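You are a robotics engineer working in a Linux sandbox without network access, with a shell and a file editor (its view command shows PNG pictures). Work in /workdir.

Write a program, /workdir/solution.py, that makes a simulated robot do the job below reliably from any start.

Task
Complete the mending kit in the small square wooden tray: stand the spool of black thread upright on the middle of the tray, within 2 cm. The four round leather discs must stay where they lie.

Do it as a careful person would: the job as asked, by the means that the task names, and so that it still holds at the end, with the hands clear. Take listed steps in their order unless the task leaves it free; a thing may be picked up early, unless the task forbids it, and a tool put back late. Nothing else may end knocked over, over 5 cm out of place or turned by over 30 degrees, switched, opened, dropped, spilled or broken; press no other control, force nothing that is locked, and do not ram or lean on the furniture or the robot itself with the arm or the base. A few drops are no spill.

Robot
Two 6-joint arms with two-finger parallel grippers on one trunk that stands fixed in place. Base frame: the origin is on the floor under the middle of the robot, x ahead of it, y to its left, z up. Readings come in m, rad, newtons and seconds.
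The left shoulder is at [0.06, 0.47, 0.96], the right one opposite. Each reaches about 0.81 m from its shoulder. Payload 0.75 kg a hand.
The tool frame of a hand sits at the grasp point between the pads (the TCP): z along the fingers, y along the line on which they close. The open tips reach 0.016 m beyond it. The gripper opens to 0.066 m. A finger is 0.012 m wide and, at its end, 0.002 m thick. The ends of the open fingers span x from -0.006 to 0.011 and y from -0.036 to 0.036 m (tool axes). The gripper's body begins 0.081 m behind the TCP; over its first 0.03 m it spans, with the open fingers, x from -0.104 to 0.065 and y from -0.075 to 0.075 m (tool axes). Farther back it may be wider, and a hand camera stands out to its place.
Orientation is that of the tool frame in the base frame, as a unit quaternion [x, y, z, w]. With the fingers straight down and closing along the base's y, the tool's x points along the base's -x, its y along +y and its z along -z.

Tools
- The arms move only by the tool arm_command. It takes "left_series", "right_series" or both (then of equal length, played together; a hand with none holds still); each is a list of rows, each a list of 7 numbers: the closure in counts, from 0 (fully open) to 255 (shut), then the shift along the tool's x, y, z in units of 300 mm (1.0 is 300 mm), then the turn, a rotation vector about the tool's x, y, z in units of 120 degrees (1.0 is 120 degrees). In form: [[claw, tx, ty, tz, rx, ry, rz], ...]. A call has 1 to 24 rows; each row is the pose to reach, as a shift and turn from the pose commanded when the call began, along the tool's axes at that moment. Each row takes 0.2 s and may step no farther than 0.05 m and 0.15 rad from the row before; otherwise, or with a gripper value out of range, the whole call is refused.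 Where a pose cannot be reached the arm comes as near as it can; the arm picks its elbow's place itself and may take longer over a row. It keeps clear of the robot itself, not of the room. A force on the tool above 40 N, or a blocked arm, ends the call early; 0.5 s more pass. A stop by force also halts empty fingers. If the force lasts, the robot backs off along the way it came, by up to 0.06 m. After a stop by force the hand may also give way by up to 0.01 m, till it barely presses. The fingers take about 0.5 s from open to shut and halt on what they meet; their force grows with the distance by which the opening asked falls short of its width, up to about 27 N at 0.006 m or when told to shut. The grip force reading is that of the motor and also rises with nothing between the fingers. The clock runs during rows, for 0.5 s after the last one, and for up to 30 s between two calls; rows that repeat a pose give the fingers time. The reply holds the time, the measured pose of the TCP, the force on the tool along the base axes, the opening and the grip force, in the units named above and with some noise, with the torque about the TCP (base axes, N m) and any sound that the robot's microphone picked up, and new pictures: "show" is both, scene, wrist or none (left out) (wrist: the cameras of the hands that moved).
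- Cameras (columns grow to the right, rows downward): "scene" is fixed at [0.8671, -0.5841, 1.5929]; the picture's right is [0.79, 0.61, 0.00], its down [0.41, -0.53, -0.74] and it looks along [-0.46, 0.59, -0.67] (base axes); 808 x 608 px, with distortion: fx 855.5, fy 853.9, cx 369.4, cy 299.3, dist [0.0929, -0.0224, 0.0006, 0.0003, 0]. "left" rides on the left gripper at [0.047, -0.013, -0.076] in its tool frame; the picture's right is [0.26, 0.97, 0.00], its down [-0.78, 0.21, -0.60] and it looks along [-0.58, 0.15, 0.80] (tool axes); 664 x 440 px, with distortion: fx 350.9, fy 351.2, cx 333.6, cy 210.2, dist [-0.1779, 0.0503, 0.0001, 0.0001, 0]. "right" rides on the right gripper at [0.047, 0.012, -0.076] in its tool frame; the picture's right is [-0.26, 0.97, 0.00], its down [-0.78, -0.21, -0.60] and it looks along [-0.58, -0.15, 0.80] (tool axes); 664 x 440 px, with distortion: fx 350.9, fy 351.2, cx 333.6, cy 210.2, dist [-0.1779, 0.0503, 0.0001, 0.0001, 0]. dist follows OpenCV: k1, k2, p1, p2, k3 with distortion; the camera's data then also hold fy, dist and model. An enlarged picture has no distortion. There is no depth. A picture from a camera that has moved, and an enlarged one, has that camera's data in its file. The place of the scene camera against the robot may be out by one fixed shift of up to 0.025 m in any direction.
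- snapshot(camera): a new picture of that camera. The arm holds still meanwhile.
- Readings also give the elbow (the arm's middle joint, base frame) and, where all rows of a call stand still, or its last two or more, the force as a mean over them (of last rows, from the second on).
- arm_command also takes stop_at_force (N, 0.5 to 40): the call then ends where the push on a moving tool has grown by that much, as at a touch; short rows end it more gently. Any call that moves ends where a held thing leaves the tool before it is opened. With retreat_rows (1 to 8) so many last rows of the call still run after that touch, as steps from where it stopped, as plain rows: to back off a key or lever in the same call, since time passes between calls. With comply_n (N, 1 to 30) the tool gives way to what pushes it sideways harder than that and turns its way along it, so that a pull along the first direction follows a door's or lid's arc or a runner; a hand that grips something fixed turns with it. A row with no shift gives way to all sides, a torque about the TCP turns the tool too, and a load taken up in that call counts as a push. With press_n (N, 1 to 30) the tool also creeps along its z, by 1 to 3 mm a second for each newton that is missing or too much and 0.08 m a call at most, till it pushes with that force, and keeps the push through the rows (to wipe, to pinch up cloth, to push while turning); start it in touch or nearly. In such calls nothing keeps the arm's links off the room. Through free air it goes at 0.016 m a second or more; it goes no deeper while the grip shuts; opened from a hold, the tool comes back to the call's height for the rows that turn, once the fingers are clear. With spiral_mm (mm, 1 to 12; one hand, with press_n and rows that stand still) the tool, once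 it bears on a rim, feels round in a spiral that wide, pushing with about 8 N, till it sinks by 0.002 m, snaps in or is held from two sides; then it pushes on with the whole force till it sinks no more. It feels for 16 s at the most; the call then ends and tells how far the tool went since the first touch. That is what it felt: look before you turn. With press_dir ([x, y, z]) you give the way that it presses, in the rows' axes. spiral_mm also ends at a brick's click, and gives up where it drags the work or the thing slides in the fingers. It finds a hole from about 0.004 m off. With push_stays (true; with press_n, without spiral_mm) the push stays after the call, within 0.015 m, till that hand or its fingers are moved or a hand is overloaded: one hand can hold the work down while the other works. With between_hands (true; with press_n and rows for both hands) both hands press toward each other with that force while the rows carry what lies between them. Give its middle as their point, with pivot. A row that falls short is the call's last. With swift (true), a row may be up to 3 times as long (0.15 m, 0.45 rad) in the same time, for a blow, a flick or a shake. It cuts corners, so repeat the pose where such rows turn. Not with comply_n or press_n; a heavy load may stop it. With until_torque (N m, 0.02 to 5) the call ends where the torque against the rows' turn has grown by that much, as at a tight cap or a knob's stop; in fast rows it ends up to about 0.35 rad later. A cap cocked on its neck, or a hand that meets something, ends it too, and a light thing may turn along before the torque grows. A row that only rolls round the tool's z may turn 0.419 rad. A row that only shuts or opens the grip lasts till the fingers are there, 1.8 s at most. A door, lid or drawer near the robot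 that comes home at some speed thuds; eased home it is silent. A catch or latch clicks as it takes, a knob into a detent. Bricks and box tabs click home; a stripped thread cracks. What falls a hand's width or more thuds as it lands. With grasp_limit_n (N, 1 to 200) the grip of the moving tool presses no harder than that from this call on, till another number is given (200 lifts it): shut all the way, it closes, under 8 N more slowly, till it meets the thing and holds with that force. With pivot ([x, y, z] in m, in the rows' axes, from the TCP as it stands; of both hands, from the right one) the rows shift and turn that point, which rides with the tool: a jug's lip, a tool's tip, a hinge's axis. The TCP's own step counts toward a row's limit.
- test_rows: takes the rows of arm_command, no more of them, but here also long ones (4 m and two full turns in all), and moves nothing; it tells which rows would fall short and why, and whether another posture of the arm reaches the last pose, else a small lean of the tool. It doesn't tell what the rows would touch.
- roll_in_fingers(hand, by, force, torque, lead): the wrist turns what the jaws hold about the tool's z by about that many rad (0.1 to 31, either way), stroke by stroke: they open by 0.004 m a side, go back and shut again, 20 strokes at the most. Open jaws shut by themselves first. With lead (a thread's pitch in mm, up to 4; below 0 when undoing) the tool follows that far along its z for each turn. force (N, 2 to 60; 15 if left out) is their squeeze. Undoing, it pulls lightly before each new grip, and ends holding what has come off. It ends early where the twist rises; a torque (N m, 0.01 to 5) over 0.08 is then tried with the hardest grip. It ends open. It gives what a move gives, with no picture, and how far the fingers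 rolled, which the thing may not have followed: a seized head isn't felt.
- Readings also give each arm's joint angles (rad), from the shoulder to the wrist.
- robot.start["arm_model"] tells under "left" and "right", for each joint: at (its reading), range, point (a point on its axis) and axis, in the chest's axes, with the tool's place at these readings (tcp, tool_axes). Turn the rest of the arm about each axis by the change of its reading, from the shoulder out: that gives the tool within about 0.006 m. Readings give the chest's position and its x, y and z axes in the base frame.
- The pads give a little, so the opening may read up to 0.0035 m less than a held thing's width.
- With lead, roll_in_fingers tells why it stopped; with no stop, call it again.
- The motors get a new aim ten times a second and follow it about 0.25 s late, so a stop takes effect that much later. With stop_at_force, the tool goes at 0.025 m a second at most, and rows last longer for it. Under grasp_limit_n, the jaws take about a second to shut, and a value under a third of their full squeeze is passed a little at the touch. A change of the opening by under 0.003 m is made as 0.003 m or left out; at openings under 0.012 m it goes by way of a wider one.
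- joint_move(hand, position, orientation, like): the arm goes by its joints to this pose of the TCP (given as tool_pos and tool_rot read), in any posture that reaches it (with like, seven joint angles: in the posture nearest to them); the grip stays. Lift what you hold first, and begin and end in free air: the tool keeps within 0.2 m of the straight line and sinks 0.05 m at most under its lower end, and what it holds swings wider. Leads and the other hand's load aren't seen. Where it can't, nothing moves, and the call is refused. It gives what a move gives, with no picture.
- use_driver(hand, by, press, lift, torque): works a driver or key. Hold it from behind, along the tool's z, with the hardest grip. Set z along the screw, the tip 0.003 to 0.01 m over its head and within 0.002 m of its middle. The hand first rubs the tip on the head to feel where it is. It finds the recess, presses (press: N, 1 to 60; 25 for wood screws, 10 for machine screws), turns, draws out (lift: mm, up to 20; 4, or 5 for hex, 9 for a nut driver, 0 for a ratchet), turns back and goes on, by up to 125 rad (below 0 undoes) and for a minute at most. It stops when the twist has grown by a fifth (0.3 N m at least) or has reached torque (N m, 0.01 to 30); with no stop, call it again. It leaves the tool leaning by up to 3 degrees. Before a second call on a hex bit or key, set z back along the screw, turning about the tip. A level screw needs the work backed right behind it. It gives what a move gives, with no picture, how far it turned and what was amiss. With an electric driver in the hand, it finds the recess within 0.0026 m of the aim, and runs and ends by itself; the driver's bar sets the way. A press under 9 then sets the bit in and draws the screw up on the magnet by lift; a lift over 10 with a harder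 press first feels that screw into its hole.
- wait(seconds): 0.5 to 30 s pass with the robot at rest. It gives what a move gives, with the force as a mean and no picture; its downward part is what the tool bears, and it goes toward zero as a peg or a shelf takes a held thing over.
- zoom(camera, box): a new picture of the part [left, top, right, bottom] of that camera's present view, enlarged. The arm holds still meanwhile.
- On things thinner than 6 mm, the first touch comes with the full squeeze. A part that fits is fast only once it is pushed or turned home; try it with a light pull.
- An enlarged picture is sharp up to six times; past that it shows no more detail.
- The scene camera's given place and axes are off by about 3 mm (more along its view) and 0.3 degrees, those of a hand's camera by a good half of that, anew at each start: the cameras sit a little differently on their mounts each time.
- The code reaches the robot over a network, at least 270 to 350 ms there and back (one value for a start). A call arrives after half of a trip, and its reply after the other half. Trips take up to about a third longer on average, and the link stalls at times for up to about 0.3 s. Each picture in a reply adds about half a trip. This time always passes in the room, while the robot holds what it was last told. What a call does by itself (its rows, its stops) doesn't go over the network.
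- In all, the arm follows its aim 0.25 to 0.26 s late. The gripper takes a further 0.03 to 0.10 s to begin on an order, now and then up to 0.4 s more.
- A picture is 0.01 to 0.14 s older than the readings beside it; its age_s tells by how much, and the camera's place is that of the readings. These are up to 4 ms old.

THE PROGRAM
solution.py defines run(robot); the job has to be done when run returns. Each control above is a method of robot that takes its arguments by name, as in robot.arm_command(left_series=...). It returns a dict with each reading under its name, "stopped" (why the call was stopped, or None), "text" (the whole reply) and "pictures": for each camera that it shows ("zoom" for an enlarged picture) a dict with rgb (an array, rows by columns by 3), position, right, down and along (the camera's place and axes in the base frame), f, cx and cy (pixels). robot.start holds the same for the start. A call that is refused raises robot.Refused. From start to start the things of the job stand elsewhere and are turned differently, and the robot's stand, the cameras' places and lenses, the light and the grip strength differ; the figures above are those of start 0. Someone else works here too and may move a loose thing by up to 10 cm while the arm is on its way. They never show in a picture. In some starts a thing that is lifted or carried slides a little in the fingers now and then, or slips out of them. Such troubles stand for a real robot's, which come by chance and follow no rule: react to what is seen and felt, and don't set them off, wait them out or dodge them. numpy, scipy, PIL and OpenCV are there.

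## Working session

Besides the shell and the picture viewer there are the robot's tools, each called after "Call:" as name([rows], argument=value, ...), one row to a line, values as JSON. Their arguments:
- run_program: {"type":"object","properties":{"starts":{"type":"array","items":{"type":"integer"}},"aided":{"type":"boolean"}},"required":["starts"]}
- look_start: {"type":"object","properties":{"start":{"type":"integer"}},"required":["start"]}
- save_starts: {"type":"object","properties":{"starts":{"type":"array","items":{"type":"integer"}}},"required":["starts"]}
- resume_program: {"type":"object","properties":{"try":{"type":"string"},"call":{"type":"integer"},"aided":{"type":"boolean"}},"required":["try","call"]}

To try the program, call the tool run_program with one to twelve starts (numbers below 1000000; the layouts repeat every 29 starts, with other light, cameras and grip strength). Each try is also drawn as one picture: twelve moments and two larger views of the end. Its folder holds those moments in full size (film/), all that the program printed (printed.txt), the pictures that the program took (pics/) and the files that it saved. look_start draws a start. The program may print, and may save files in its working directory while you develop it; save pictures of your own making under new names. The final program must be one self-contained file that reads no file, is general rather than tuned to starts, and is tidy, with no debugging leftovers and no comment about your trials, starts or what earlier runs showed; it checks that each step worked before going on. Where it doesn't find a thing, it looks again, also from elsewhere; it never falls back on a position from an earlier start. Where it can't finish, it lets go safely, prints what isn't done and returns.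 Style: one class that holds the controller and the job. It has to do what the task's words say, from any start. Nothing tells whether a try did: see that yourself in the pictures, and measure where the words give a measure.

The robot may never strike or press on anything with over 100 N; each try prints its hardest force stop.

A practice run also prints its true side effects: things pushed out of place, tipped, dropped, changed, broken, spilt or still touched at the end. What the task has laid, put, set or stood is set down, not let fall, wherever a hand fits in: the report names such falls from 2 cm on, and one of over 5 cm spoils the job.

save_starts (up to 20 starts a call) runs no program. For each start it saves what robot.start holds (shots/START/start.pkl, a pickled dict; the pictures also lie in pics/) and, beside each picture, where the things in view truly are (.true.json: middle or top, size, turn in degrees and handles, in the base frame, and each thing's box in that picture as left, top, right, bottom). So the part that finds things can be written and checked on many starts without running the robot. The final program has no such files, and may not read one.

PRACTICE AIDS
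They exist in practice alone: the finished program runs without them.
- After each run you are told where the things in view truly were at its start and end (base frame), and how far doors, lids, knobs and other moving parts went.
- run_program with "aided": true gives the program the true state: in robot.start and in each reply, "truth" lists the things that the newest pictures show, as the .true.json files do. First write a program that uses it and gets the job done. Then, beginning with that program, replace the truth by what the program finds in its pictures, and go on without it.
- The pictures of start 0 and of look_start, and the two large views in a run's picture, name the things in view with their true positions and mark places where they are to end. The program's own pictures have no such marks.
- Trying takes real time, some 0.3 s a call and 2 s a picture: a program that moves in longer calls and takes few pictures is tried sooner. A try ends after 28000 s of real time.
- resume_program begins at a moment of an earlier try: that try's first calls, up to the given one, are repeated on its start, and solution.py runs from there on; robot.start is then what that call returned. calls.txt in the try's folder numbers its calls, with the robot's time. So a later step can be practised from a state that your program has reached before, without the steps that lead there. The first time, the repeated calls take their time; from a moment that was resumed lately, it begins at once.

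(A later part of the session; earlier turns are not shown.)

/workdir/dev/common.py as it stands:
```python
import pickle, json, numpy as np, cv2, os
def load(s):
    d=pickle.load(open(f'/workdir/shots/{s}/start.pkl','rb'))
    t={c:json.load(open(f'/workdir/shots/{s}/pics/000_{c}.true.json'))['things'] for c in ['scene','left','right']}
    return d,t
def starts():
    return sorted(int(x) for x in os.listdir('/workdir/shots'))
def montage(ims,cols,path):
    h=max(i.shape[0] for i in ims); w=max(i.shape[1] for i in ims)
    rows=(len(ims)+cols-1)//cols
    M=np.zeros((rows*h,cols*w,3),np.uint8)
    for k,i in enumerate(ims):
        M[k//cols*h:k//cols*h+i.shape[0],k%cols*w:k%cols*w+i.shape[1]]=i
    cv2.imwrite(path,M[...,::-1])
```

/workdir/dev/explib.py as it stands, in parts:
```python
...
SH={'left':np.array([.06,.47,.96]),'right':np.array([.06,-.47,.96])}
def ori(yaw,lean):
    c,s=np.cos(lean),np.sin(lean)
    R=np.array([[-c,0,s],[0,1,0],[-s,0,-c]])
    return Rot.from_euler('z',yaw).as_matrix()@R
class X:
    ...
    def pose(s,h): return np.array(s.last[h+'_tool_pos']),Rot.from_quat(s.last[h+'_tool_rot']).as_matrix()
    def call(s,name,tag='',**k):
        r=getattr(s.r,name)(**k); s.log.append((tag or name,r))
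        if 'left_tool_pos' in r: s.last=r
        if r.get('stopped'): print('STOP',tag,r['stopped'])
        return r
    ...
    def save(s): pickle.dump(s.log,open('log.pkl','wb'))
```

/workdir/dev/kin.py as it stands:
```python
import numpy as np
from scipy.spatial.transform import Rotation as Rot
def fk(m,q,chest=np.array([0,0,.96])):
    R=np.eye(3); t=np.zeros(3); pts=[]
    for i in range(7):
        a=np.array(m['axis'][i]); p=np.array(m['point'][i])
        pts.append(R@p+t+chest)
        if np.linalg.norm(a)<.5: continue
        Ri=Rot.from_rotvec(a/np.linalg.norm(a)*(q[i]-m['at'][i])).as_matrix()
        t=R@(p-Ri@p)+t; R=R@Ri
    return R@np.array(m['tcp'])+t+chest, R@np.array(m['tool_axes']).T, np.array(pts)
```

Call:
run_program(starts=[0], aided=true)

```text
start 0: the program ran to its end; ended at 27 s after 15 calls; force stops 0; side effects: none; picture: runs/003_start0/film.png
truly, at the start (base frame, m): thread spool middle [0.605, -0.057, 0.778], turned 150.0 degrees; wooden tray top [0.422, 0.036, 0.754], turned -137.0 degrees; leather disc middle [0.424, 0.074, 0.756], turned -137.0 degrees; leather disc middle [0.384, 0.037, 0.756], turned -137.0 degrees; wooden tray middle [0.422, 0.036, 0.756], turned -137.0 degrees; leather disc middle [0.46, 0.035, 0.756], turned -137.0 degrees; leather disc middle [0.421, -0.002, 0.756], turned -137.0 degrees; wool needle middle [0.533, 0.088, 0.751], turned 113.0 degrees; banded yarn skein middle [0.507, -0.075, 0.774]; yarn skein middle [0.574, 0.005, 0.77]
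truly, at the end (base frame, m): thread spool middle [0.605, -0.057, 0.778], turned 150.0 degrees; wooden tray top [0.422, 0.036, 0.754], turned -137.0 degrees; yarn tangle middle [0.6, -0.122, 0.762]; sewing needle middle [0.624, -0.15, 0.842], turned 175.0 degrees; banded yarn skein middle [0.507, -0.075, 0.774]; yarn skein middle [0.574, 0.005, 0.77]; pincushion middle [0.65, -0.15, 0.816], turned 175.0 degrees; sewing needle middle [0.636, -0.165, 0.845], turned 175.0 degrees; part-used yarn skein middle [0.536, -0.152, 0.769]; stem glass middle [0.65, -0.15, 0.795], turned -45.0 degrees; thread end middle [0.66, -0.152, 0.835]; steel pin middle [0.65, -0.165, 0.845], turned 175.0 degrees; sewing pin middle [0.7, -0.083, 0.756], turned -48.0 degrees; sewing pin middle [0.702, -0.069, 0.756], turned -25.0 degrees; sewing pin middle [0.696, -0.071, 0.756], turned 92.0 degrees; sewing pin middle [0.702, -0.076, 0.756], turned 75.0 degrees
right cmd [0.422 0.036 0.814] err mm [  0.4  -6.2 -18.2] rot deg [-2.382   0.3172 -0.0724] F [6.2, 8.8, -0.5] w 0.066 0.0 q [0.948, 0.78, 0.0, 1.428, -0.056, 0.274, 0.042] t 14.8
clock: 14.8
left_tool_pos: [0.3158, 0.1609, 1.0703]
left_tool_rot: [0.0, 1.0, 0.005, -0.004]
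left_force: [-1.7, 1.0, -0.8]
left_moment: [-0.08, -0.07, 0.02]
left_grip_width: 0.066
left_grasp_force: 0.0
left_joint angles: [0.88, 0.154, 0.0, 1.342, 0.0, 1.66, 0.88]
left_elbow: [0.127, 0.3891, 1.2471]
right_tool_pos: [0.4224, 0.0298, 0.7958]
right_tool_rot: [-0.435, 0.84, 0.14, 0.293]
right_force: [6.2, 8.8, -0.5]
right_moment: [-0.19, 0.14, -0.07]
right_grip_width: 0.066
right_grasp_force: 0.0
right_joint angles: [0.948, 0.78, 0.0, 1.428, -0.056, 0.274, 0.042]
right_elbow: [0.2081, -0.2639, 1.1308]
right joints allow a turn about the tool's z of: [2.967, -3.142]
chest position: [0.0001, 0.0001, 0.96]
chest axes: [[1.0, 0.0, 0.0], [0.0, 1.0, 0.0], [0.0, 0.0, 1.0]]
go right cmd [0.422 0.036 0.954] err mm [  2.6  -4.1 -33.8] rot deg [-3.1604  0.8342  0.2611] F [-1.0, -3.9, -5.5] w 0.066 0.1 q [1.002, 0.703, 0.0, 1.045, -0.23, 0.962, 0.429] t 17.0
spool right cmd [ 0.4456 -0.1778  0.978 ] err mm [  1.4014   2.5941 -21.1   ] rot deg [-2.2139  1.1906  0.1864] F [9.7, 9.0, -3.5] w 0.066 0.0 q [0.658, 0.503, 0.0, 1.194, -0.017, 1.485, 0.007] t 19.4
spool right cmd [ 0.4934 -0.1416  0.938 ] err mm [-0.519   0.1558 -0.4   ] rot deg [-0.9465  0.0118  0.1281] F [2.0, 1.7, 5.7] w 0.066 0.0 q [0.654, 0.517, 0.0, 1.257, -0.016, 1.117, 0.005] t 21.2
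spool right cmd [ 0.5253 -0.1174  0.898 ] err mm [-1.6993 -1.003  -0.8   ] rot deg [-1.1561  0.0131  0.3323] F [2.2, 1.7, 6.0] w 0.066 0.1 q [0.654, 0.546, 0.0, 1.414, -0.023, 0.67, 0.009] t 23.0
spool right cmd [ 0.5572 -0.0932  0.858 ] err mm [-3.4796 -3.7618 -7.6   ] rot deg [-1.6367  0.7152  0.0847] F [-14.7, -9.3, 2.6] w 0.066 0.1 q [0.651, 0.707, 0.0, 1.321, -0.024, 0.532, 0.012] t 24.5
spool right cmd [ 0.5811 -0.0751  0.838 ] err mm [-2.5898 -3.8809 -6.9   ] rot deg [-1.4176  0.4066  0.1192] F [-16.6, -13.2, 2.4] w 0.066 0.1 q [0.649, 0.838, 0.0, 1.141, -0.023, 0.574, 0.01] t 26.1
dict_keys(['stopped', 'text', '2.38 times; it has an f, cx and cy of its own', 'truth', 'pictures']) {'position': array([ 0.5067, -0.1167,  0.8671]), 'right': array([-0.4168,  0.8999,  0.1285]), 'down': array([0.3656, 0.0366, 0.93  ]), 'along': array([ 0.8322,  0.4346, -0.3442]), 'f': 836.2, 'cx': 336.0, 'cy': 220.6, 'age_s': 0.098} (441, 664, 3)
every row is in reach
```

```bash
cd /workdir/runs/003_start0; ls . pics film | head -70; head -9 printed.txt; cat calls.txt | head -20; cd /workdir/dev; python3 -c "
from common import *
L=pickle.load(open('../runs/003_start0/log.pkl','rb'))
ims=[r['pictures']['right']['rgb'] for t,r in L[1:] if 'right' in r.get('pictures',{})]
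ims+=[r['pictures']['zoom']['rgb'] for t,r in L[1:] if 'zoom' in r.get('pictures',{})]
ims=[cv2.resize(i[::-1,::-1],None,fx=.75,fy=.75,interpolation=cv2.INTER_AREA) for i in ims]
montage(ims,4,'m.png')
"
```

```text
.:
calls.txt
film
film.png
log.pkl
pics
printed.txt
solution.py

film:
00_0s.png
01_7s.png
02_8s.png
03_10s.png
04_12s.png
05_13s.png
06_19s.png
07_21s.png
08_23s.png
09_25s.png
10_26s.png
11_27s.png

pics:
000_left.json
000_left.png
000_right.json
000_right.png
000_scene.json
000_scene.png
002_right.json
002_right.png
002_scene.json
002_scene.png
003_right.json
003_right.png
003_scene.json
003_scene.png
004_right.json
004_right.png
004_scene.json
004_scene.png
005_right.json
005_right.png
005_scene.json
005_scene.png
006_right.json
006_right.png
006_scene.json
006_scene.png
007_right.json
007_right.png
007_scene.json
007_scene.png
009_right.json
009_right.png
009_scene.json
009_scene.png
010_right.json
010_right.png
010_scene.json
010_scene.png
011_right.json
011_right.png
011_scene.json
011_scene.png
012_right.json
012_right.png
012_scene.json
012_scene.png
dict_keys(['stopped', 'text', 'clock', 'left_tool_pos', 'left_tool_rot', 'left_force', 'left_moment', 'left_grip_width', 'left_grasp_force', 'left_joint angles', 'left_elbow', 'right_tool_pos', 'right_tool_rot', 'right_force', 'right_moment', 'right_grip_width', 'right_grasp_force', 'right_joint angles', 'right_elbow', 'chest position', 'chest axes', 'truth', 'pictures', 'arm_model']) <class 'list'>
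go right cmd [ 0.36 -0.3   1.05] err mm [-3.2 -1.3 -3.4] rot deg [-0.9738  0.1063 -0.2695] F [-10.1, -7.4, -4.6] w 0.066 0.1 q [0.525, -0.052, 0.0, 1.677, -0.014, 1.527, 0.03] t 3.7
tray right cmd [ 0.3522 -0.0616  0.954 ] err mm [ 3.1215 -4.3041 -9.    ] rot deg [-1.4855 -0.1193 -0.5203] F [-11.3, -17.1, -4.7] w 0.066 0.1 q [0.946, 0.548, 0.0, 1.159, -0.016, 1.456, 0.005] t 6.5
tray right cmd [ 0.3638 -0.0453  0.894 ] err mm [  1.5846  -4.6701 -25.8   ] rot deg [-3.1764  0.9864 -0.1396] F [12.5, 15.7, -3.3] w 0.066 0.1 q [0.949, 0.538, 0.0, 1.457, -0.023, 0.941, 0.01] t 8.3
tray right cmd [ 0.3755 -0.0291  0.854 ] err mm [  0.6477  -5.0361 -18.3   ] rot deg [-2.4565  0.4758  0.1223] F [6.6, 9.6, -2.5] w 0.066 0.2 q [0.949, 0.529, 0.0, 1.67, -0.033, 0.459, 0.017] t 10.1
tray right cmd [ 0.3929 -0.0047  0.814 ] err mm [-0.2077 -6.0351 -8.8   ] rot deg [-1.4615  0.0253 -0.3191] F [-4.3, -6.9, 4.5] w 0.066 0.2 q [0.948, 0.641, 0.0, 1.632, -0.049, 0.279, 0.04] t 11.8
tray right cmd [0.422 0.036 0.814] err mm [ -1.1  -7.1 -11.1] rot deg [-1.2789 -0.1656 -0.1727] F [-9.6, -13.7, 3.7] w 0.066 0.1 q [0.949, 0.777, 0.0, 1.37, -0.037, 0.401, 0.024] t 13.4
tray right cmd [0.422 0.036 0.814] err mm [  0.4  -6.2 -18.2] rot deg [-2.382   0.3172 -0.0724] F [6.2, 8.8, -0.5] w 0.066 0.0 q [0.948, 0.78, 0.0, 1.428, -0.056, 0.274, 0.042] t 14.8
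clock: 14.8
1 3.7 s arm_command
2 6.5 s arm_command
3 8.3 s arm_command
4 10.1 s arm_command
5 11.8 s arm_command
6 13.4 s arm_command
7 14.8 s arm_command
8 17.0 s arm_command
9 19.4 s arm_command
10 21.2 s arm_command
11 23.0 s arm_command
12 24.5 s arm_command
13 26.1 s arm_command
14 26.8 s zoom
15 27.3 s test_rows
```

View /workdir/dev/m.png

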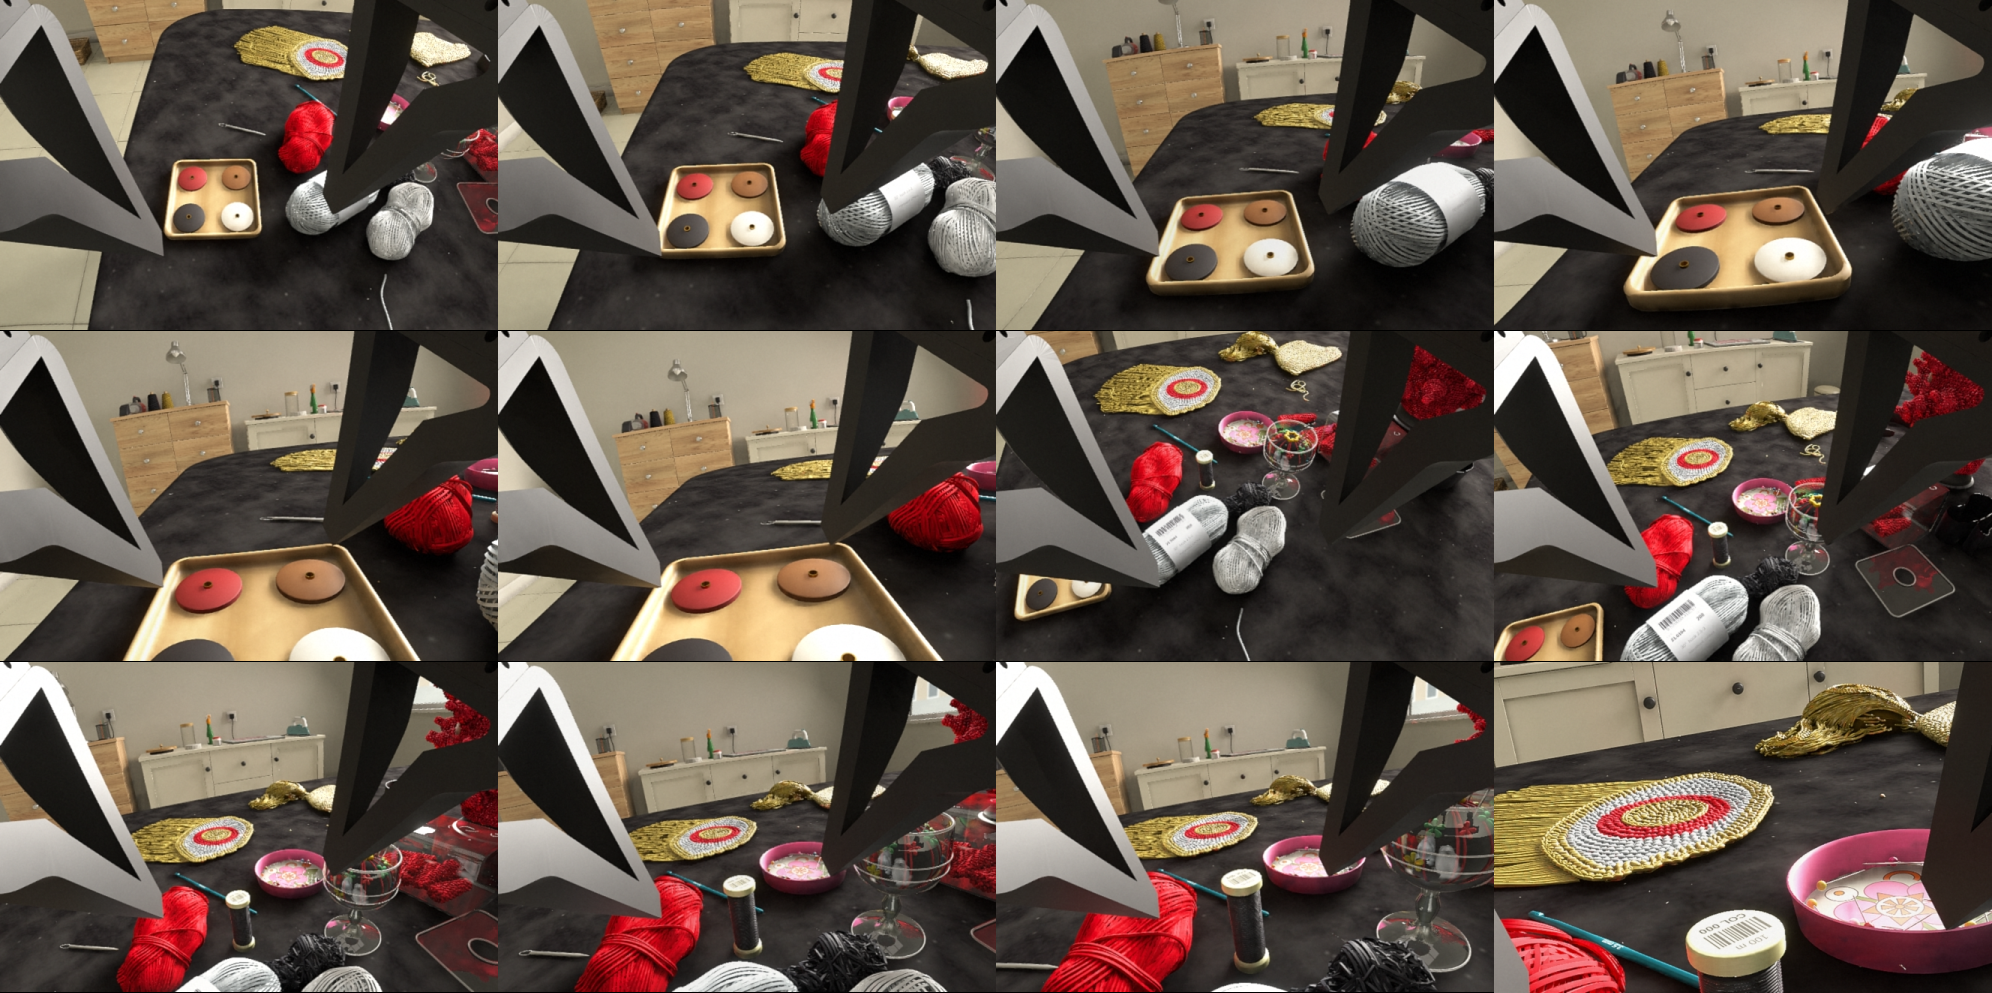

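```bash
cd /workdir/dev; cat >> kin.py <<'E'
def ik(h,p,R):
    sh=np.array([.06,.47 if h=='left' else -.47,.96])
    w=p-0.2*R[:,2]-sh
    az=np.arctan2(w[1],w[0]); r=np.hypot(w[0],w[1]); d=np.hypot(r,w[2])
    a=np.hypot(.3,.0596); b=.3; off=np.arctan2(.0596,.3)
    c=(d*d-a*a-b*b)/(2*a*b); e=np.arccos(np.clip(c,-1,1))
    up=np.arctan2(r,w[2])-np.arctan2(b*np.sin(e),a+b*np.cos(e))
    q2=up-off; q4=e+off
    Rf=Rot.from_euler('ZY',[az,q2+q4]).as_matrix()
    M=Rf.T@R
    r1,pitch,r2=Rot.from_matrix(M).as_euler('ZYZ')
    if abs(r1)>np.pi/2: r1,pitch,r2=r1-np.sign(r1)*np.pi,-pitch,r2-np.sign(r2)*np.pi
    sg=-1 if h=='left' else 1
    return np.array([sg*az,q2,0,q4,sg*r1,pitch,sg*r2])
E
python3 -c "
from common import *; from kin import *
from explib import *
L=pickle.load(open('../runs/003_start0/log.pkl','rb'))
h='right'
import re
for t,r in L[:3]:
  for h in SH: print(ik(h,np.array(r[h+'_tool_pos']),Rot.from_quat(r[h+'_tool_rot']).as_matrix())-r[h+'_joint angles'])
sp=np.array([0.605, -0.057, 0.778]); tr=np.array([0.422, 0.036, 0.754])
def az(p): d=p-SH[h]; return np.arctan2(d[1],d[0])
a=az(tr); u=np.array([np.cos(a),np.sin(a),0]); C=[(np.array([.36,-.3,1.05]),ori(.5,0))]
for back,up,lean in [(.12,.2,0),(.1,.14,15),(.08,.1,30),(.05,.06,35),(0,.06,35),(0,.06,40)]: C.append((tr-u*back+[0,0,up],ori(a,np.radians(lean))))
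a=az(sp); u=np.array([np.cos(a),np.sin(a),0]); C.append((tr+[0,0,.2],ori(a,np.radians(30))))
for back,up,lean in [(.2,.2,0),(.14,.16,15),(.1,.12,30),(.06,.08,35),(.03,.06,35)]: C.append((sp-u*back+[0,0,up],ori(a,np.radians(lean))))
qp=np.array(L[0][1]['right_joint angles'])
for (p,R),(t,r) in zip(C,L[1:]):
    qc=ik(h,p,R); q=np.array(r['right_joint angles'])
    print('move',np.round(qc-qp,2)[[0,1,3,4,5,6]],'err mrad',np.round((q-qc)*1000)[[0,1,3,4,5,6]]); qp=qc
print(L[3][1]['truth'][:3])
"
```

```text
[-0.0005  0.0002  0.     -0.0021 -0.0002  0.0003 -0.0006]
[-0.0001 -0.0006  0.      0.0012 -0.0008 -0.0016 -0.0001]
[-0.0006  0.0008  0.     -0.0015 -0.0002  0.0012 -0.0006]
[-0.0001 -0.0003  0.     -0.0001  0.0002  0.0002  0.0003]
[-0.0004  0.0011  0.     -0.0023 -0.0002  0.0016 -0.0004]
[ 0.0004 -0.      0.     -0.0021 -0.0009  0.0007  0.0028]
move [ 1.28 -0.09  0.12 -0.   -0.07  0.78] err mrad [  9.  -4.  16. -14.  -2.  14.]
move [ 0.43  0.58 -0.51  0.   -0.07 -0.02] err mrad [ -4.  14.  10. -16.  -2.   5.]
move [-0.   -0.05  0.32  0.   -0.53 -0.  ] err mrad [ -1.  57. -12. -23.  11.  10.]
move [ 0.    0.01  0.21  0.   -0.48  0.  ] err mrad [ -1.  37.  -7. -33.  10.  17.]
move [-0.    0.14 -0.05  0.   -0.17 -0.  ] err mrad [ -2.  11.   7. -49.   3.  40.]
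move [ 0.    0.14 -0.27 -0.    0.14  0.  ] err mrad [ -1.   8.  20. -37. -11.  24.]
move [ 0.   -0.02  0.08  0.   -0.15  0.  ] err mrad [ -2.  31.  -5. -56.  12.  42.]
move [ 0.06 -0.1  -0.4  -0.21  0.71  0.44] err mrad [ -4.  50.  10. -16.  -7.  -6.]
move [-0.36 -0.2   0.17  0.21  0.52 -0.44] err mrad [ 10.  50.  -9. -17.  -0.   7.]
move [ 0.    0.06  0.06  0.   -0.38 -0.  ] err mrad [  6.   7. -11. -16.  15.   5.]
move [ 0.    0.04  0.15  0.   -0.45 -0.  ] err mrad [  6.   1.  -3. -23.  14.   9.]
move [ 0.    0.15 -0.1  -0.   -0.14  0.  ] err mrad [  3.   9.   2. -24.  19.  12.]
move [ 0.    0.14 -0.19  0.    0.05 -0.  ] err mrad [  1.   4.   9. -23.  10.  10.]
[{'name': 'thread spool', 'centre': [0.605, -0.057, 0.778], 'size': [0.02, 0.02, 0.056], 'yaw': 150.0, 'tilt': 0, 'foot_top_z': [0.75, 0.806]}, {'name': 'wooden tray', 'top': [0.422, 0.036, 0.754], 'size': [0.092, 0.092], 'yaw': -137.0}, {'name': 'leather disc', 'centre': [0.421, -0.002, 0.756], 'size': [0.036, 0.036, 0.004], 'yaw': -137.0, 'tilt': 0, 'foot_top_z': [0.754, 0.758]}]
```

```bash
cd /workdir/dev; python3 -c "
from common import *
L=pickle.load(open('../runs/003_start0/log.pkl','rb'))
a=L[5][1]['pictures']['right']['rgb'][::-1,::-1][230:430,160:490]
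b=L[13][1]['pictures']['right']['rgb'][::-1,::-1][250:430,260:400]
c=L[13][1]['pictures']['scene']['rgb']
f=lambda i,k:cv2.resize(i,None,fx=k,fy=k,interpolation=cv2.INTER_CUBIC)
M=np.zeros((610,990+470+560,3),np.uint8)
M[:600,:990]=f(a,3); bb=f(b,3.35); M[:bb.shape[0],990:990+bb.shape[1]]=bb; M[:608,1460:]=c[:,100:660]
cv2.imwrite('m.png',M[...,::-1])
"
```

```text
(no output)
```

View /workdir/dev/m.png

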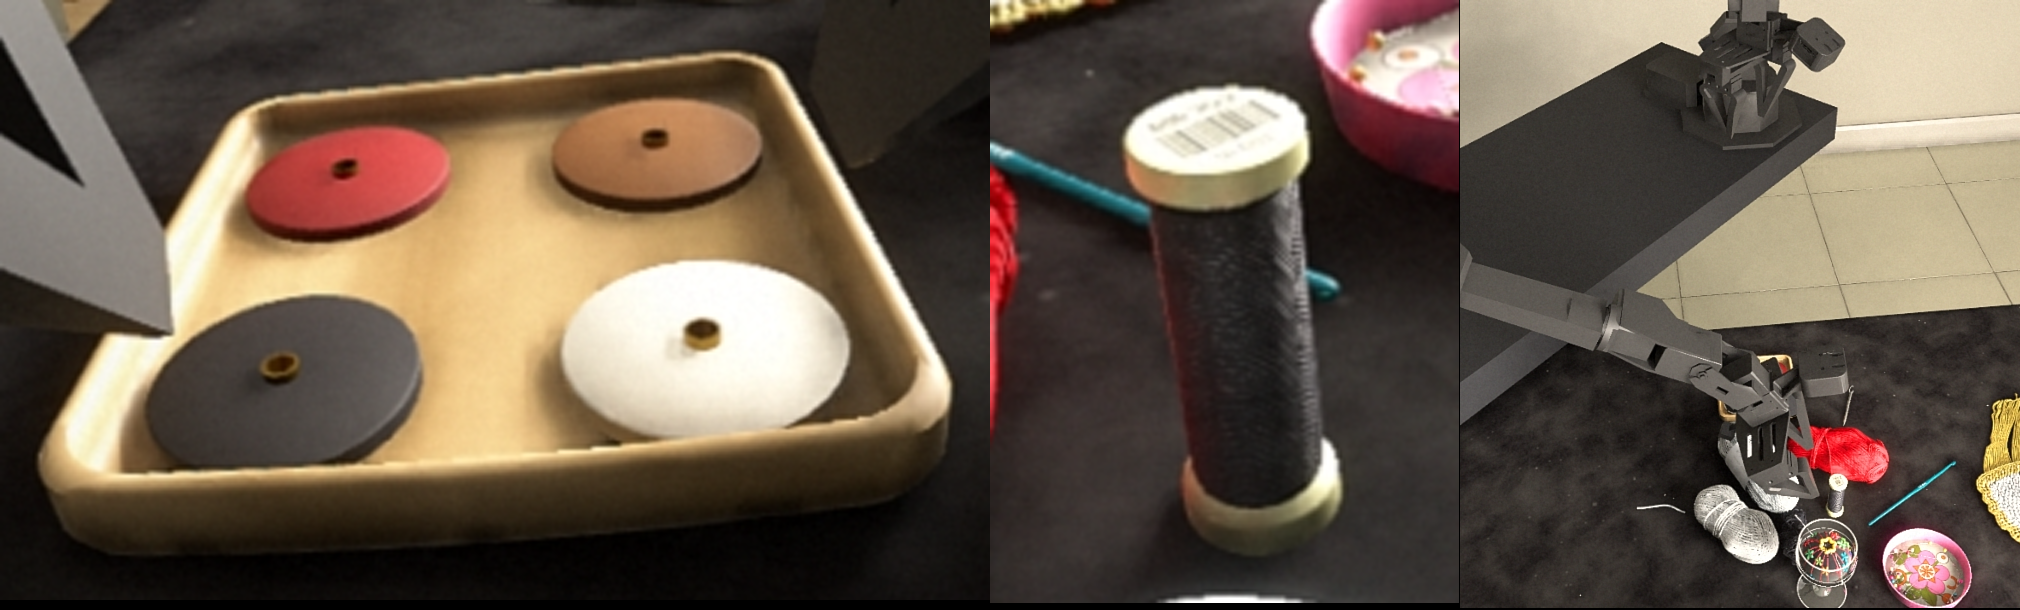

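```bash
cd /workdir/dev; python3 -c "
from common import *
from scipy.spatial.transform import Rotation as Rot
np.set_printoptions(precision=4,suppress=True)
L=pickle.load(open('../runs/003_start0/log.pkl','rb'))
r=L[5][1]; c=r['pictures']['right']
uv=np.array([(345,166),(653,136),(280,365),(702,328)],float)
uv=np.array([663,439])-((uv+.5)/3-.5+[160,230])
P=np.array([[.424,.074,.7595],[.46,.035,.7595],[.384,.037,.7595],[.421,-.002,.7595]])
K=np.array([[c['f'],0,c['cx']],[0,c['fy'],c['cy']],[0,0,1]])
Rr=np.array([c['right'],c['down'],c['along']])
ok,rv,tv=cv2.solvePnP(P,uv,K,c['dist'],cv2.Rodrigues(Rr)[0],(-Rr@c['position']).reshape(3,1),True)
R=cv2.Rodrigues(rv)[0]; pos=(-R.T@tv).ravel()
E=R.T@Rr
print('cam',pos-c['position'],np.degrees(Rot.from_matrix(E).as_rotvec()))
print('tcp',pos+E@(r['right_tool_pos']-c['position'])-r['right_tool_pos'])
print(cv2.projectPoints(P,rv,tv,K,c['dist'])[0][:,0]-uv)
for t,r in L[2:14]:
    if 'right' not in r['pictures']: continue
    c=r['pictures']['right'];Rr=np.array([c['right'],c['down'],c['along']])
    for x in r['truth']:
        if 'box' in x: print(x)
import glob; print(glob.glob('../runs/003_start0/pics/*true*'))
"
```

```text
cam [-0.002   0.0022  0.0004] [ 0.512  -1.6307  1.837 ]
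tcp [-0.0028  0.0044  0.0026]
[[-0.4674  0.1816]
 [ 0.4385 -0.1214]
 [ 0.2287 -0.1321]
 [-0.2045  0.0802]]
[]
```

```bash
cd /workdir/dev; cat explib.py kin.py > ../solution.py; cat >> ../solution.py <<'E'
def run(robot):
    x=X(robot); h='right'
    def jm(p,R):
        r=x.call('joint_move',hand=h,position=[float(v) for v in p],orientation=[float(v) for v in Rot.from_matrix(R).as_quat()])
        x.cmd[h]=(p,R); pm,Rm=x.pose(h)
        print('jm err',(pm-p)*1000,np.degrees(Rot.from_matrix(Rm@R.T).as_rotvec()),np.round((np.array(r[h+'_joint angles'])-ik(h,p,R))*1000),r['clock'])
    def go(p,R,**k):
        r=x.go(h,p,R,**k); print('   joint err',np.round((np.array(r[h+'_joint angles'])-ik(h,p,R))*1000))
    try:
        c=robot.start['pictures']['scene']
        ray=c['along']+.2*c['right']-.1*c['down']; ray/=np.linalg.norm(ray)
        p=c['position']+ray*.66
        print(p)
        jm(np.array([.45,-.3,1.1]),ori(.5,.3))
        z=np.cross(ray,c['down']); z/=np.linalg.norm(z)
        if z[1]<0: z=-z
        for k,Rt in enumerate([np.array([np.cross(ray,z),ray,z]).T, np.array([ray,np.cross(z,ray),z]).T]):
            jm(p+z*.06,Rt)
            x.call('snapshot',camera='scene')
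            v=p-c['position']; u=c['cx']+c['f']*(v@c['right'])/(v@c['along']); w=c['cy']+c['f']*(v@c['down'])/(v@c['along'])
            x.call('zoom','shape',camera='scene',box=[int(u-200),int(w-150),int(u+200),int(w+150)])
        a=.65; R=ori(a,np.radians(35)); p=np.array([.58,-.075,.93])
        jm(p,R)
        for cl in [0,60,120,170,255,0]:
            x.go(h,p,R,claw=cl,hold=4,show='wrist',tag='claw%d'%cl)
        for dz in [-.01,-.02,-.03,-.04,-.03,-.02,-.01,0,.01,.02,.01,0,-.01]:
            go(p+[0,0,dz],R,tag='z%.3f'%dz)
        r=x.call('wait',seconds=3); print(r['right_tool_pos'])
        l=np.array([-np.sin(a),np.cos(a),0])
        for dy in [.003,.006,.009,.012,.009,.006,.003,0,-.003]:
            go(p+[0,0,-.01]+l*dy,R,tag='y%.3f'%dy)
    finally: x.save()
E
```

```text
(no output)
```

Call:
run_program(starts=[0], aided=true)

```text
start 0: the program crashed; ended at 3 s after 2 calls; force stops 0; side effects: none; picture: runs/004_start0/film.png
truly, at the start (base frame, m): thread spool middle [0.605, -0.057, 0.778], turned 150.0 degrees; wooden tray top [0.422, 0.036, 0.754], turned -137.0 degrees; leather disc middle [0.424, 0.074, 0.756], turned -137.0 degrees; leather disc middle [0.384, 0.037, 0.756], turned -137.0 degrees; wooden tray middle [0.422, 0.036, 0.756], turned -137.0 degrees; leather disc middle [0.46, 0.035, 0.756], turned -137.0 degrees; leather disc middle [0.421, -0.002, 0.756], turned -137.0 degrees; wool needle middle [0.533, 0.088, 0.751], turned 113.0 degrees; banded yarn skein middle [0.507, -0.075, 0.774]; yarn skein middle [0.574, 0.005, 0.77]
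truly, at the end (base frame, m): thread spool middle [0.605, -0.057, 0.778], turned 150.0 degrees; wooden tray top [0.422, 0.036, 0.754], turned -137.0 degrees; leather disc middle [0.424, 0.074, 0.756], turned -137.0 degrees; leather disc middle [0.384, 0.037, 0.756], turned -137.0 degrees; wooden tray middle [0.422, 0.036, 0.756], turned -137.0 degrees; yarn end middle [0.445, -0.18, 0.751]; thread end middle [0.66, -0.152, 0.835]; part-used yarn skein middle [0.536, -0.152, 0.769]; leather disc middle [0.46, 0.035, 0.756], turned -137.0 degrees; leather disc middle [0.421, -0.002, 0.756], turned -137.0 degrees; pincushion middle [0.65, -0.15, 0.816], turned 175.0 degrees; stem glass middle [0.65, -0.15, 0.795], turned -45.0 degrees; wool needle middle [0.533, 0.088, 0.751], turned 113.0 degrees; banded yarn skein middle [0.507, -0.075, 0.774]; clear lid middle [0.659, -0.266, 0.752], turned 130.0 degrees; yarn tangle middle [0.6, -0.122, 0.762]
[ 0.6482 -0.0924  1.2109]
jm err [-1.7 -2.4 -6.7] [-0.781   1.2141 -0.03  ] [-3.  5.  0. 12. -5.  7. -2.] 2.2
Traceback (most recent call last):
  File "solution.py", line 84, in run
    jm(p+z*.06,Rt)
    ~~^^^^^^^^^^^^
  File "solution.py", line 70, in jm
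    r=x.call('joint_move',hand=h,position=[float(v) for v in p],orientation=[float(v) for v in Rot.from_matrix(R).as_quat()])
  File "solution.py", line 15, in call
    r=getattr(s.r,name)(**k); s.log.append((tag or name,r))
Refused: it found no way there; nothing moved
```

```bash
cd /workdir/dev; python3 - <<'E'
import re
s=open('../solution.py').read()
a=s.index("        ray=c['along']"); b=s.index("            x.call('snapshot'")
s=s[:a]+'''        jm(np.array([.45,-.3,1.1]),ori(.5,.3))
        rng=np.array(robot.start['arm_model'][h]['range'])
        for k in range(2):
            best=None
            for uu in np.arange(-.15,.31,.05):
              for vv in np.arange(-.2,.0,.05):
                for dist in [.6,.65,.7,.75]:
                  ray=c['along']+uu*c['right']+vv*c['down']; ray/=np.linalg.norm(ray); p=c['position']+ray*dist
                  e1=np.cross(ray,c['down']); e1/=np.linalg.norm(e1); e2=np.cross(ray,e1)
                  for an in np.arange(0,6.28,.26):
                    z=e1*np.cos(an)+e2*np.sin(an)
                    for sg in [1,-1]:
                      Rt=[np.array([np.cross(sg*ray,z),sg*ray,z]).T, np.array([ray*sg,np.cross(z,ray*sg),z]).T][k]
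                      if k==1 and sg>0: continue
                      q=ik(h,p+z*.06,Rt); m=min((q-rng[:,0])[[0,1,3,4,5,6]].min(),(rng[:,1]-q)[[0,1,3,4,5,6]].min(),q[3]-.4,2.2-abs(q[6]),1.9-abs(q[4]))
                      if m>.1 and (best is None or uu*2+min(m,.4)>best[0]): best=(uu*2+min(m,.4),p,z,Rt,q)
            _,p,z,Rt,q=best; print(p,q)
            jm(p+z*.06,Rt)
'''+s[b:]
open('../solution.py','w').write(s)
E
```

```text
(no output)
```

Call:
run_program(starts=[0])

```text
start 0: the program crashed; ended at 4 s after 2 calls; force stops 0; side effects: none; picture: runs/005_start0/film.png
truly, at the start (base frame, m): thread spool middle [0.605, -0.057, 0.778], turned 150.0 degrees; wooden tray top [0.422, 0.036, 0.754], turned -137.0 degrees; leather disc middle [0.424, 0.074, 0.756], turned -137.0 degrees; leather disc middle [0.384, 0.037, 0.756], turned -137.0 degrees; wooden tray middle [0.422, 0.036, 0.756], turned -137.0 degrees; leather disc middle [0.46, 0.035, 0.756], turned -137.0 degrees; leather disc middle [0.421, -0.002, 0.756], turned -137.0 degrees; wool needle middle [0.533, 0.088, 0.751], turned 113.0 degrees; banded yarn skein middle [0.507, -0.075, 0.774]; yarn skein middle [0.574, 0.005, 0.77]
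truly, at the end (base frame, m): thread spool middle [0.605, -0.057, 0.778], turned 150.0 degrees; wooden tray top [0.422, 0.036, 0.754], turned -137.0 degrees; leather disc middle [0.424, 0.074, 0.756], turned -137.0 degrees; leather disc middle [0.384, 0.037, 0.756], turned -137.0 degrees; wooden tray middle [0.422, 0.036, 0.756], turned -137.0 degrees; yarn end middle [0.445, -0.18, 0.751]; thread end middle [0.66, -0.152, 0.835]; part-used yarn skein middle [0.536, -0.152, 0.769]; leather disc middle [0.46, 0.035, 0.756], turned -137.0 degrees; leather disc middle [0.421, -0.002, 0.756], turned -137.0 degrees; pincushion middle [0.65, -0.15, 0.816], turned 175.0 degrees; stem glass middle [0.65, -0.15, 0.795], turned -45.0 degrees; wool needle middle [0.533, 0.088, 0.751], turned 113.0 degrees; banded yarn skein middle [0.507, -0.075, 0.774]; clear lid middle [0.659, -0.266, 0.752], turned 130.0 degrees; yarn tangle middle [0.6, -0.122, 0.762]
jm err [-1.7 -2.4 -6.7] [-0.781   1.2141 -0.03  ] [-3.  5.  0. 12. -5.  7. -2.] 2.2
[ 0.5934 -0.0643  1.2123] [ 0.6355  0.6982  0.      0.8222 -0.2488 -0.2919 -0.3497]
Traceback (most recent call last):
  File "solution.py", line 94, in run
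    jm(p+z*.06,Rt)
    ~~^^^^^^^^^^^^
  File "solution.py", line 70, in jm
    r=x.call('joint_move',hand=h,position=[float(v) for v in p],orientation=[float(v) for v in Rot.from_matrix(R).as_quat()])
  File "solution.py", line 15, in call
    r=getattr(s.r,name)(**k); s.log.append((tag or name,r))
Refused: it found no way there; nothing moved
```

```bash
cd /workdir/dev; python3 - <<'E'
s=open('../solution.py').read()
s=s.replace("            jm(p+z*.06,Rt)\n","""            p0,R0=x.cmd[h]
            print(x.call('test_rows',right_series=[[0,*map(float,R0.T@(p+z*.06-p0)/.3),*map(float,Rot.from_matrix(R0.T@Rt).as_rotvec()/np.radians(120))]])['text'])
            go(p+z*.06,Rt)
""")
s=s.replace("        jm(p,R)\n","        go(p+[-.05,-.05,.1],R); jm(p,R)\n")
open('../solution.py','w').write(s)
E
```

```text
(no output)
```

Call:
run_program(starts=[0], aided=true)

```text
start 0: the program ran to its end; ended at 60 s after 41 calls; force stops 0; side effects: none; picture: runs/006_start0/film.png
truly, at the start (base frame, m): thread spool middle [0.605, -0.057, 0.778], turned 150.0 degrees; wooden tray top [0.422, 0.036, 0.754], turned -137.0 degrees; leather disc middle [0.424, 0.074, 0.756], turned -137.0 degrees; leather disc middle [0.384, 0.037, 0.756], turned -137.0 degrees; wooden tray middle [0.422, 0.036, 0.756], turned -137.0 degrees; leather disc middle [0.46, 0.035, 0.756], turned -137.0 degrees; leather disc middle [0.421, -0.002, 0.756], turned -137.0 degrees; wool needle middle [0.533, 0.088, 0.751], turned 113.0 degrees; banded yarn skein middle [0.507, -0.075, 0.774]; yarn skein middle [0.574, 0.005, 0.77]
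truly, at the end (base frame, m): thread spool middle [0.605, -0.057, 0.778], turned 150.0 degrees; wooden tray top [0.422, 0.036, 0.754], turned -137.0 degrees; sewing needle middle [0.624, -0.15, 0.842], turned 175.0 degrees; sewing needle middle [0.636, -0.165, 0.845], turned 175.0 degrees; steel pin middle [0.652, -0.159, 0.842], turned 175.0 degrees; steel pin middle [0.65, -0.165, 0.845], turned 175.0 degrees; steel pin middle [0.654, -0.165, 0.845], turned 175.0 degrees; thread end middle [0.66, -0.152, 0.835]; steel pin middle [0.658, -0.162, 0.84], turned 175.0 degrees; pincushion middle [0.65, -0.15, 0.816], turned 175.0 degrees; banded yarn skein middle [0.507, -0.075, 0.774]; stem glass middle [0.65, -0.15, 0.795], turned -45.0 degrees; yarn tangle middle [0.6, -0.122, 0.762]; yarn skein middle [0.574, 0.005, 0.77]; part-used yarn skein middle [0.536, -0.152, 0.769]; sewing pin middle [0.7, -0.083, 0.756], turned -48.0 degrees

   joint err [-1. 38.  0.  4. -0.  6. -2.]
z-0.010 right cmd [ 0.58  -0.075  0.92 ] err mm [ -0.7  -1.1 -16.8] rot deg [-1.0663  1.2886 -0.0159] F [11.2, 7.8, 3.0] w 0.0658 0.0 q [0.649, 0.759, 0.0, 1.035, 0.0, 0.768, -0.003] t 47.2
   joint err [-1. 30.  0. -8. -0. 10. -2.]
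[0.579, -0.0762, 0.902]
y0.003 right cmd [ 0.5782 -0.0726  0.92  ] err mm [  0.1156  -3.0883 -18.2   ] rot deg [-1.1015  1.3926 -0.0049] F [2.6, -0.1, -0.3] w 0.0658 0.0 q [0.651, 0.759, 0.0, 1.038, -0.002, 0.766, 0.002] t 52.1
   joint err [-4. 29.  0. -5.  2.  8. -5.]
y0.006 right cmd [ 0.5764 -0.0702  0.92  ] err mm [ -0.2689  -2.7765 -18.1   ] rot deg [-1.1015  1.3926 -0.0049] F [1.8, 1.4, 0.8] w 0.0658 0.1 q [0.656, 0.759, 0.0, 1.038, -0.007, 0.766, 0.009] t 53.1
   joint err [-5. 29.  0. -5.  2.  8. -6.]
y0.009 right cmd [ 0.5746 -0.0678  0.92  ] err mm [ -0.5533  -2.3648 -18.    ] rot deg [-1.1015  1.3926 -0.0049] F [1.4, 1.1, -0.3] w 0.0658 0.1 q [0.663, 0.759, 0.0, 1.038, -0.012, 0.766, 0.017] t 54.1
   joint err [-3. 29.  0. -4.  2.  7. -6.]
y0.012 right cmd [ 0.5727 -0.0654  0.92  ] err mm [ -0.6378  -2.253  -18.1   ] rot deg [-1.1015  1.3926 -0.0049] F [1.6, 0.3, -0.2] w 0.0658 0.0 q [0.67, 0.759, 0.0, 1.04, -0.017, 0.766, 0.028] t 55.2
   joint err [-2. 29.  0. -2.  1.  7. -3.]
y0.009 right cmd [ 0.5746 -0.0678  0.92  ] err mm [ -3.1533  -0.3648 -19.5   ] rot deg [-1.3079  1.5543  0.0881] F [11.2, 10.4, 3.3] w 0.0658 0.1 q [0.67, 0.759, 0.0, 1.042, -0.017, 0.764, 0.026] t 56.2
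   joint err [ 4. 29.  0. -0. -3.  5.  3.]
y0.006 right cmd [ 0.5764 -0.0702  0.92  ] err mm [ -3.0689  -0.1765 -19.4   ] rot deg [-1.3402  1.5429  0.1916] F [8.0, 7.3, 2.5] w 0.0658 0.0 q [0.663, 0.759, 0.0, 1.044, -0.012, 0.764, 0.017] t 57.2
   joint err [ 2. 29.  0.  1. -3.  6.  2.]
y0.003 right cmd [ 0.5782 -0.0726  0.92  ] err mm [ -3.6844   0.1117 -19.5   ] rot deg [-1.3079  1.5543  0.0881] F [-4.6, -2.8, -1.4] w 0.0658 0.1 q [0.66, 0.759, 0.0, 1.044, -0.009, 0.764, 0.01] t 58.2
   joint err [ 5. 29.  0.  1. -5.  6.  3.]
y0.000 right cmd [ 0.58  -0.075  0.92 ] err mm [ -3.6   0.7 -19.5] rot deg [-1.3079  1.5543  0.0881] F [-4.9, -3.8, -1.2] w 0.0658 0.1 q [0.654, 0.759, 0.0, 1.042, -0.005, 0.764, 0.003] t 59.3
   joint err [ 4. 30.  0. -1. -5.  6.  4.]
y-0.003 right cmd [ 0.5818 -0.0774  0.92  ] err mm [ -3.9156   0.8883 -19.4   ] rot deg [-1.3079  1.5543  0.0881] F [6.9, 6.5, 0.4] w 0.0658 0.1 q [0.649, 0.759, 0.0, 1.042, 0.0, 0.764, -0.003] t 60.3
   joint err [ 5. 29.  0. -1. -5.  6.  6.]
```

```bash
cd /workdir/runs/006_start0; head -16 printed.txt | cut -c1-260; grep -A1 '^z' printed.txt | grep -v '^--' | paste - - | sed -E 's/right cmd.*err mm//; s/rot deg.*joint err/ /' ; cd /workdir/dev; python3 -c "
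from common import *
L=pickle.load(open('../runs/006_start0/log.pkl','rb'))
ims=[];
for t,r in L:
  if 'left_tool_pos' in r: last=r
  if t=='shape':
    c=r['pictures']['zoom']; im=c['rgb'].copy()
    from scipy.spatial.transform import Rotation as Rot
    R=Rot.from_quat(last['right_tool_rot']).as_matrix(); p=np.array(last['right_tool_pos'])
    im=(255*(im/255)**.6).astype(np.uint8)
    def pr(q):
        v=p+R@q-c['position']; return (int(c['cx']+c['f']*(v@c['right'])/(v@c['along'])),int(c['cy']+c['f']*(v@c['down'])/(v@c['along'])))
    k=len(ims)
    for a in np.arange(-.12,.121,.02):
        for z in np.arange(-.22,.021,.02):
            q=np.array([a,0,z]) if k==0 else np.array([0,a,z])
            cv2.circle(im,pr(q),2 if abs(a)>1e-6 and abs(z)>1e-6 else 3,(255,0,0) if abs(a)>1e-6 and abs(z)>1e-6 else (0,0,255),-1)
    cv2.putText(im,'+',pr(np.array([.1,0,0]) if k==0 else np.array([0,.1,0])),0,1,(0,160,0),2)
    ims.append(im)
montage(ims,2,'m.png')
"
```

```text
jm err [-1.7 -2.4 -6.7] [-0.781   1.2141 -0.03  ] [-3.  5.  0. 12. -5.  7. -2.] 2.2
[ 0.5934 -0.0643  1.2123] [ 0.6355  0.6982  0.      0.8222 -0.2488 -0.2919 -0.3497]
right hand would fall short: row 1 (row 1: the arm can't take that pose from this posture; short by 0.085 m and 0.419 rad; another posture of the arm reaches the last pose)
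go right cmd [ 0.6363 -0.0273  1.2319] err mm [-41.8473 -66.0203 -39.923 ] rot deg [-5.9429 23.6609 -6.7108] F [-8.7, -6.5, 3.3] w 0.066 0.1 q [0.634, 0.337, 0.0, 1.297, -1.592, 0.066, 1.147] t 7.4
   joint err [   -2.  -361.     0.   475. -1343.   358.  1497.]
[ 0.6245 -0.1153  1.2136] [ 0.5213  0.6877  0.      0.8335 -0.6062 -0.3381 -1.5901]
right hand would fall short: row 1 (row 1: joint 4 at its end (1 is at the shoulder); short by 0.026 m and 0.646 rad; another posture of the arm reaches the last pose)
go right cmd [ 0.6672 -0.0778  1.2327] err mm [-57.0526 -39.3386 -55.7024] rot deg [24.6974 45.8632 -2.4876] F [11.9, 5.1, 1.2] w 0.066 0.0 q [0.572, 0.339, 0.0, 1.333, -2.806, 0.024, 1.398] t 12.3
   joint err [   51.  -349.     0.   500. -2200.   362.  2988.]
go right cmd [ 0.53  -0.125  1.03 ] err mm [ 84.1  -0.9 141.4] rot deg [-30.9604 -69.5601  36.2483] F [-8.7, -2.9, -6.4] w 0.066 0.2 q [0.552, 0.339, 0.0, 1.309, -2.941, -0.07, 1.63] t 15.4
   joint err [  -77.   -51.     0.    58. -2956.  -960.  1657.]
jm err [-0.5 -3.4 -9.3] [-0.4927  0.4867 -0.1759] [-4.  7.  0. 16. -2. -8.  1.] 19.9
claw0 right cmd [ 0.58  -0.075  0.93 ] err mm [-0.6 -3.1 -9.4] rot deg [-0.4927  0.4867 -0.1759] F [-10.9, -8.2, 0.6] w 0.066 0.0 q [0.648, 0.728, 0.0, 1.04, -0.002, 0.777, 0.0] t 21.7
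claw60 right cmd [ 0.58  -0.075  0.93 ] err mm [ -1.1  -2.7 -10. ] rot deg [-0.9312  1.1036 -0.245 ] F [-14.3, -13.0, -1.5] w 0.0499 0.0 q [0.648, 0.733, 0.0, 1.026, -0.003, 0.794, 0.003] t 23.9
claw120 right cmd [ 0.58  -0.075  0.93 ] err mm [-0.8 -1.6 -9.6] rot deg [-0.8016  0.8445  0.0426] F [-5.6, -5.2, 0.4] w 0.035 0.0 q [0.648, 0.735, 0.0, 1.026, 0.0, 0.789, -0.003] t 26.1
claw170 right cmd [ 0.58  -0.075  0.93 ] err mm [-0.9 -1.5 -9.9] rot deg [-0.8016  0.8445  0.0426] F [-5.4, -5.0, 1.8] w 0.0221 0.0 q [0.649, 0.735, 0.0, 1.026, 0.0, 0.791, -0.003] t 28.3
z-0.010  [-0.9 -1.3 -4.8]   [-1.  8.  0. -3. -0. 10. -2.]
z-0.020  [-0.5 -0.7 -2.9]   [-1.  8.  0. -9. -0. 17. -2.]
z-0.030  [-0.8 -1.1 -4. ]   [-1.  8.  0. -8. -0. 15. -2.]
z-0.040  [-1.1 -1.2 -3.9]   [-1.  8.  0. -6. -0. 14. -2.]
z-0.030  [ -2.9  -2.6 -16.7]   [-1. 19.  0. 10. -0. -1. -2.]
z-0.020  [ -4.3  -3.6 -24.7]   [-1. 29.  0. 13. -0.  3. -2.]
z-0.010  [ -4.   -3.8 -30.6]   [-1. 39.  0. 13. -0.  1. -2.]
z0.000  [ -5.3  -4.4 -38.2]   [-1. 47.  0. 20. -0. -0. -2.]
z0.010  [ -4.   -3.6 -38.6]   [-1. 52.  0. 13. -0.  2. -2.]
z0.020  [ -3.4  -3.1 -39.5]   [-1. 53.  0. 12. -0. -1. -2.]
z0.010  [ -2.1  -2.  -30.8]   [-1. 47.  0.  1. -0.  7. -2.]
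z0.000  [ -2.6  -2.4 -26.8]   [-1. 38.  0.  4. -0.  6. -2.]
z-0.010  [ -0.7  -1.1 -16.8]   [-1. 30.  0. -8. -0. 10. -2.]
```

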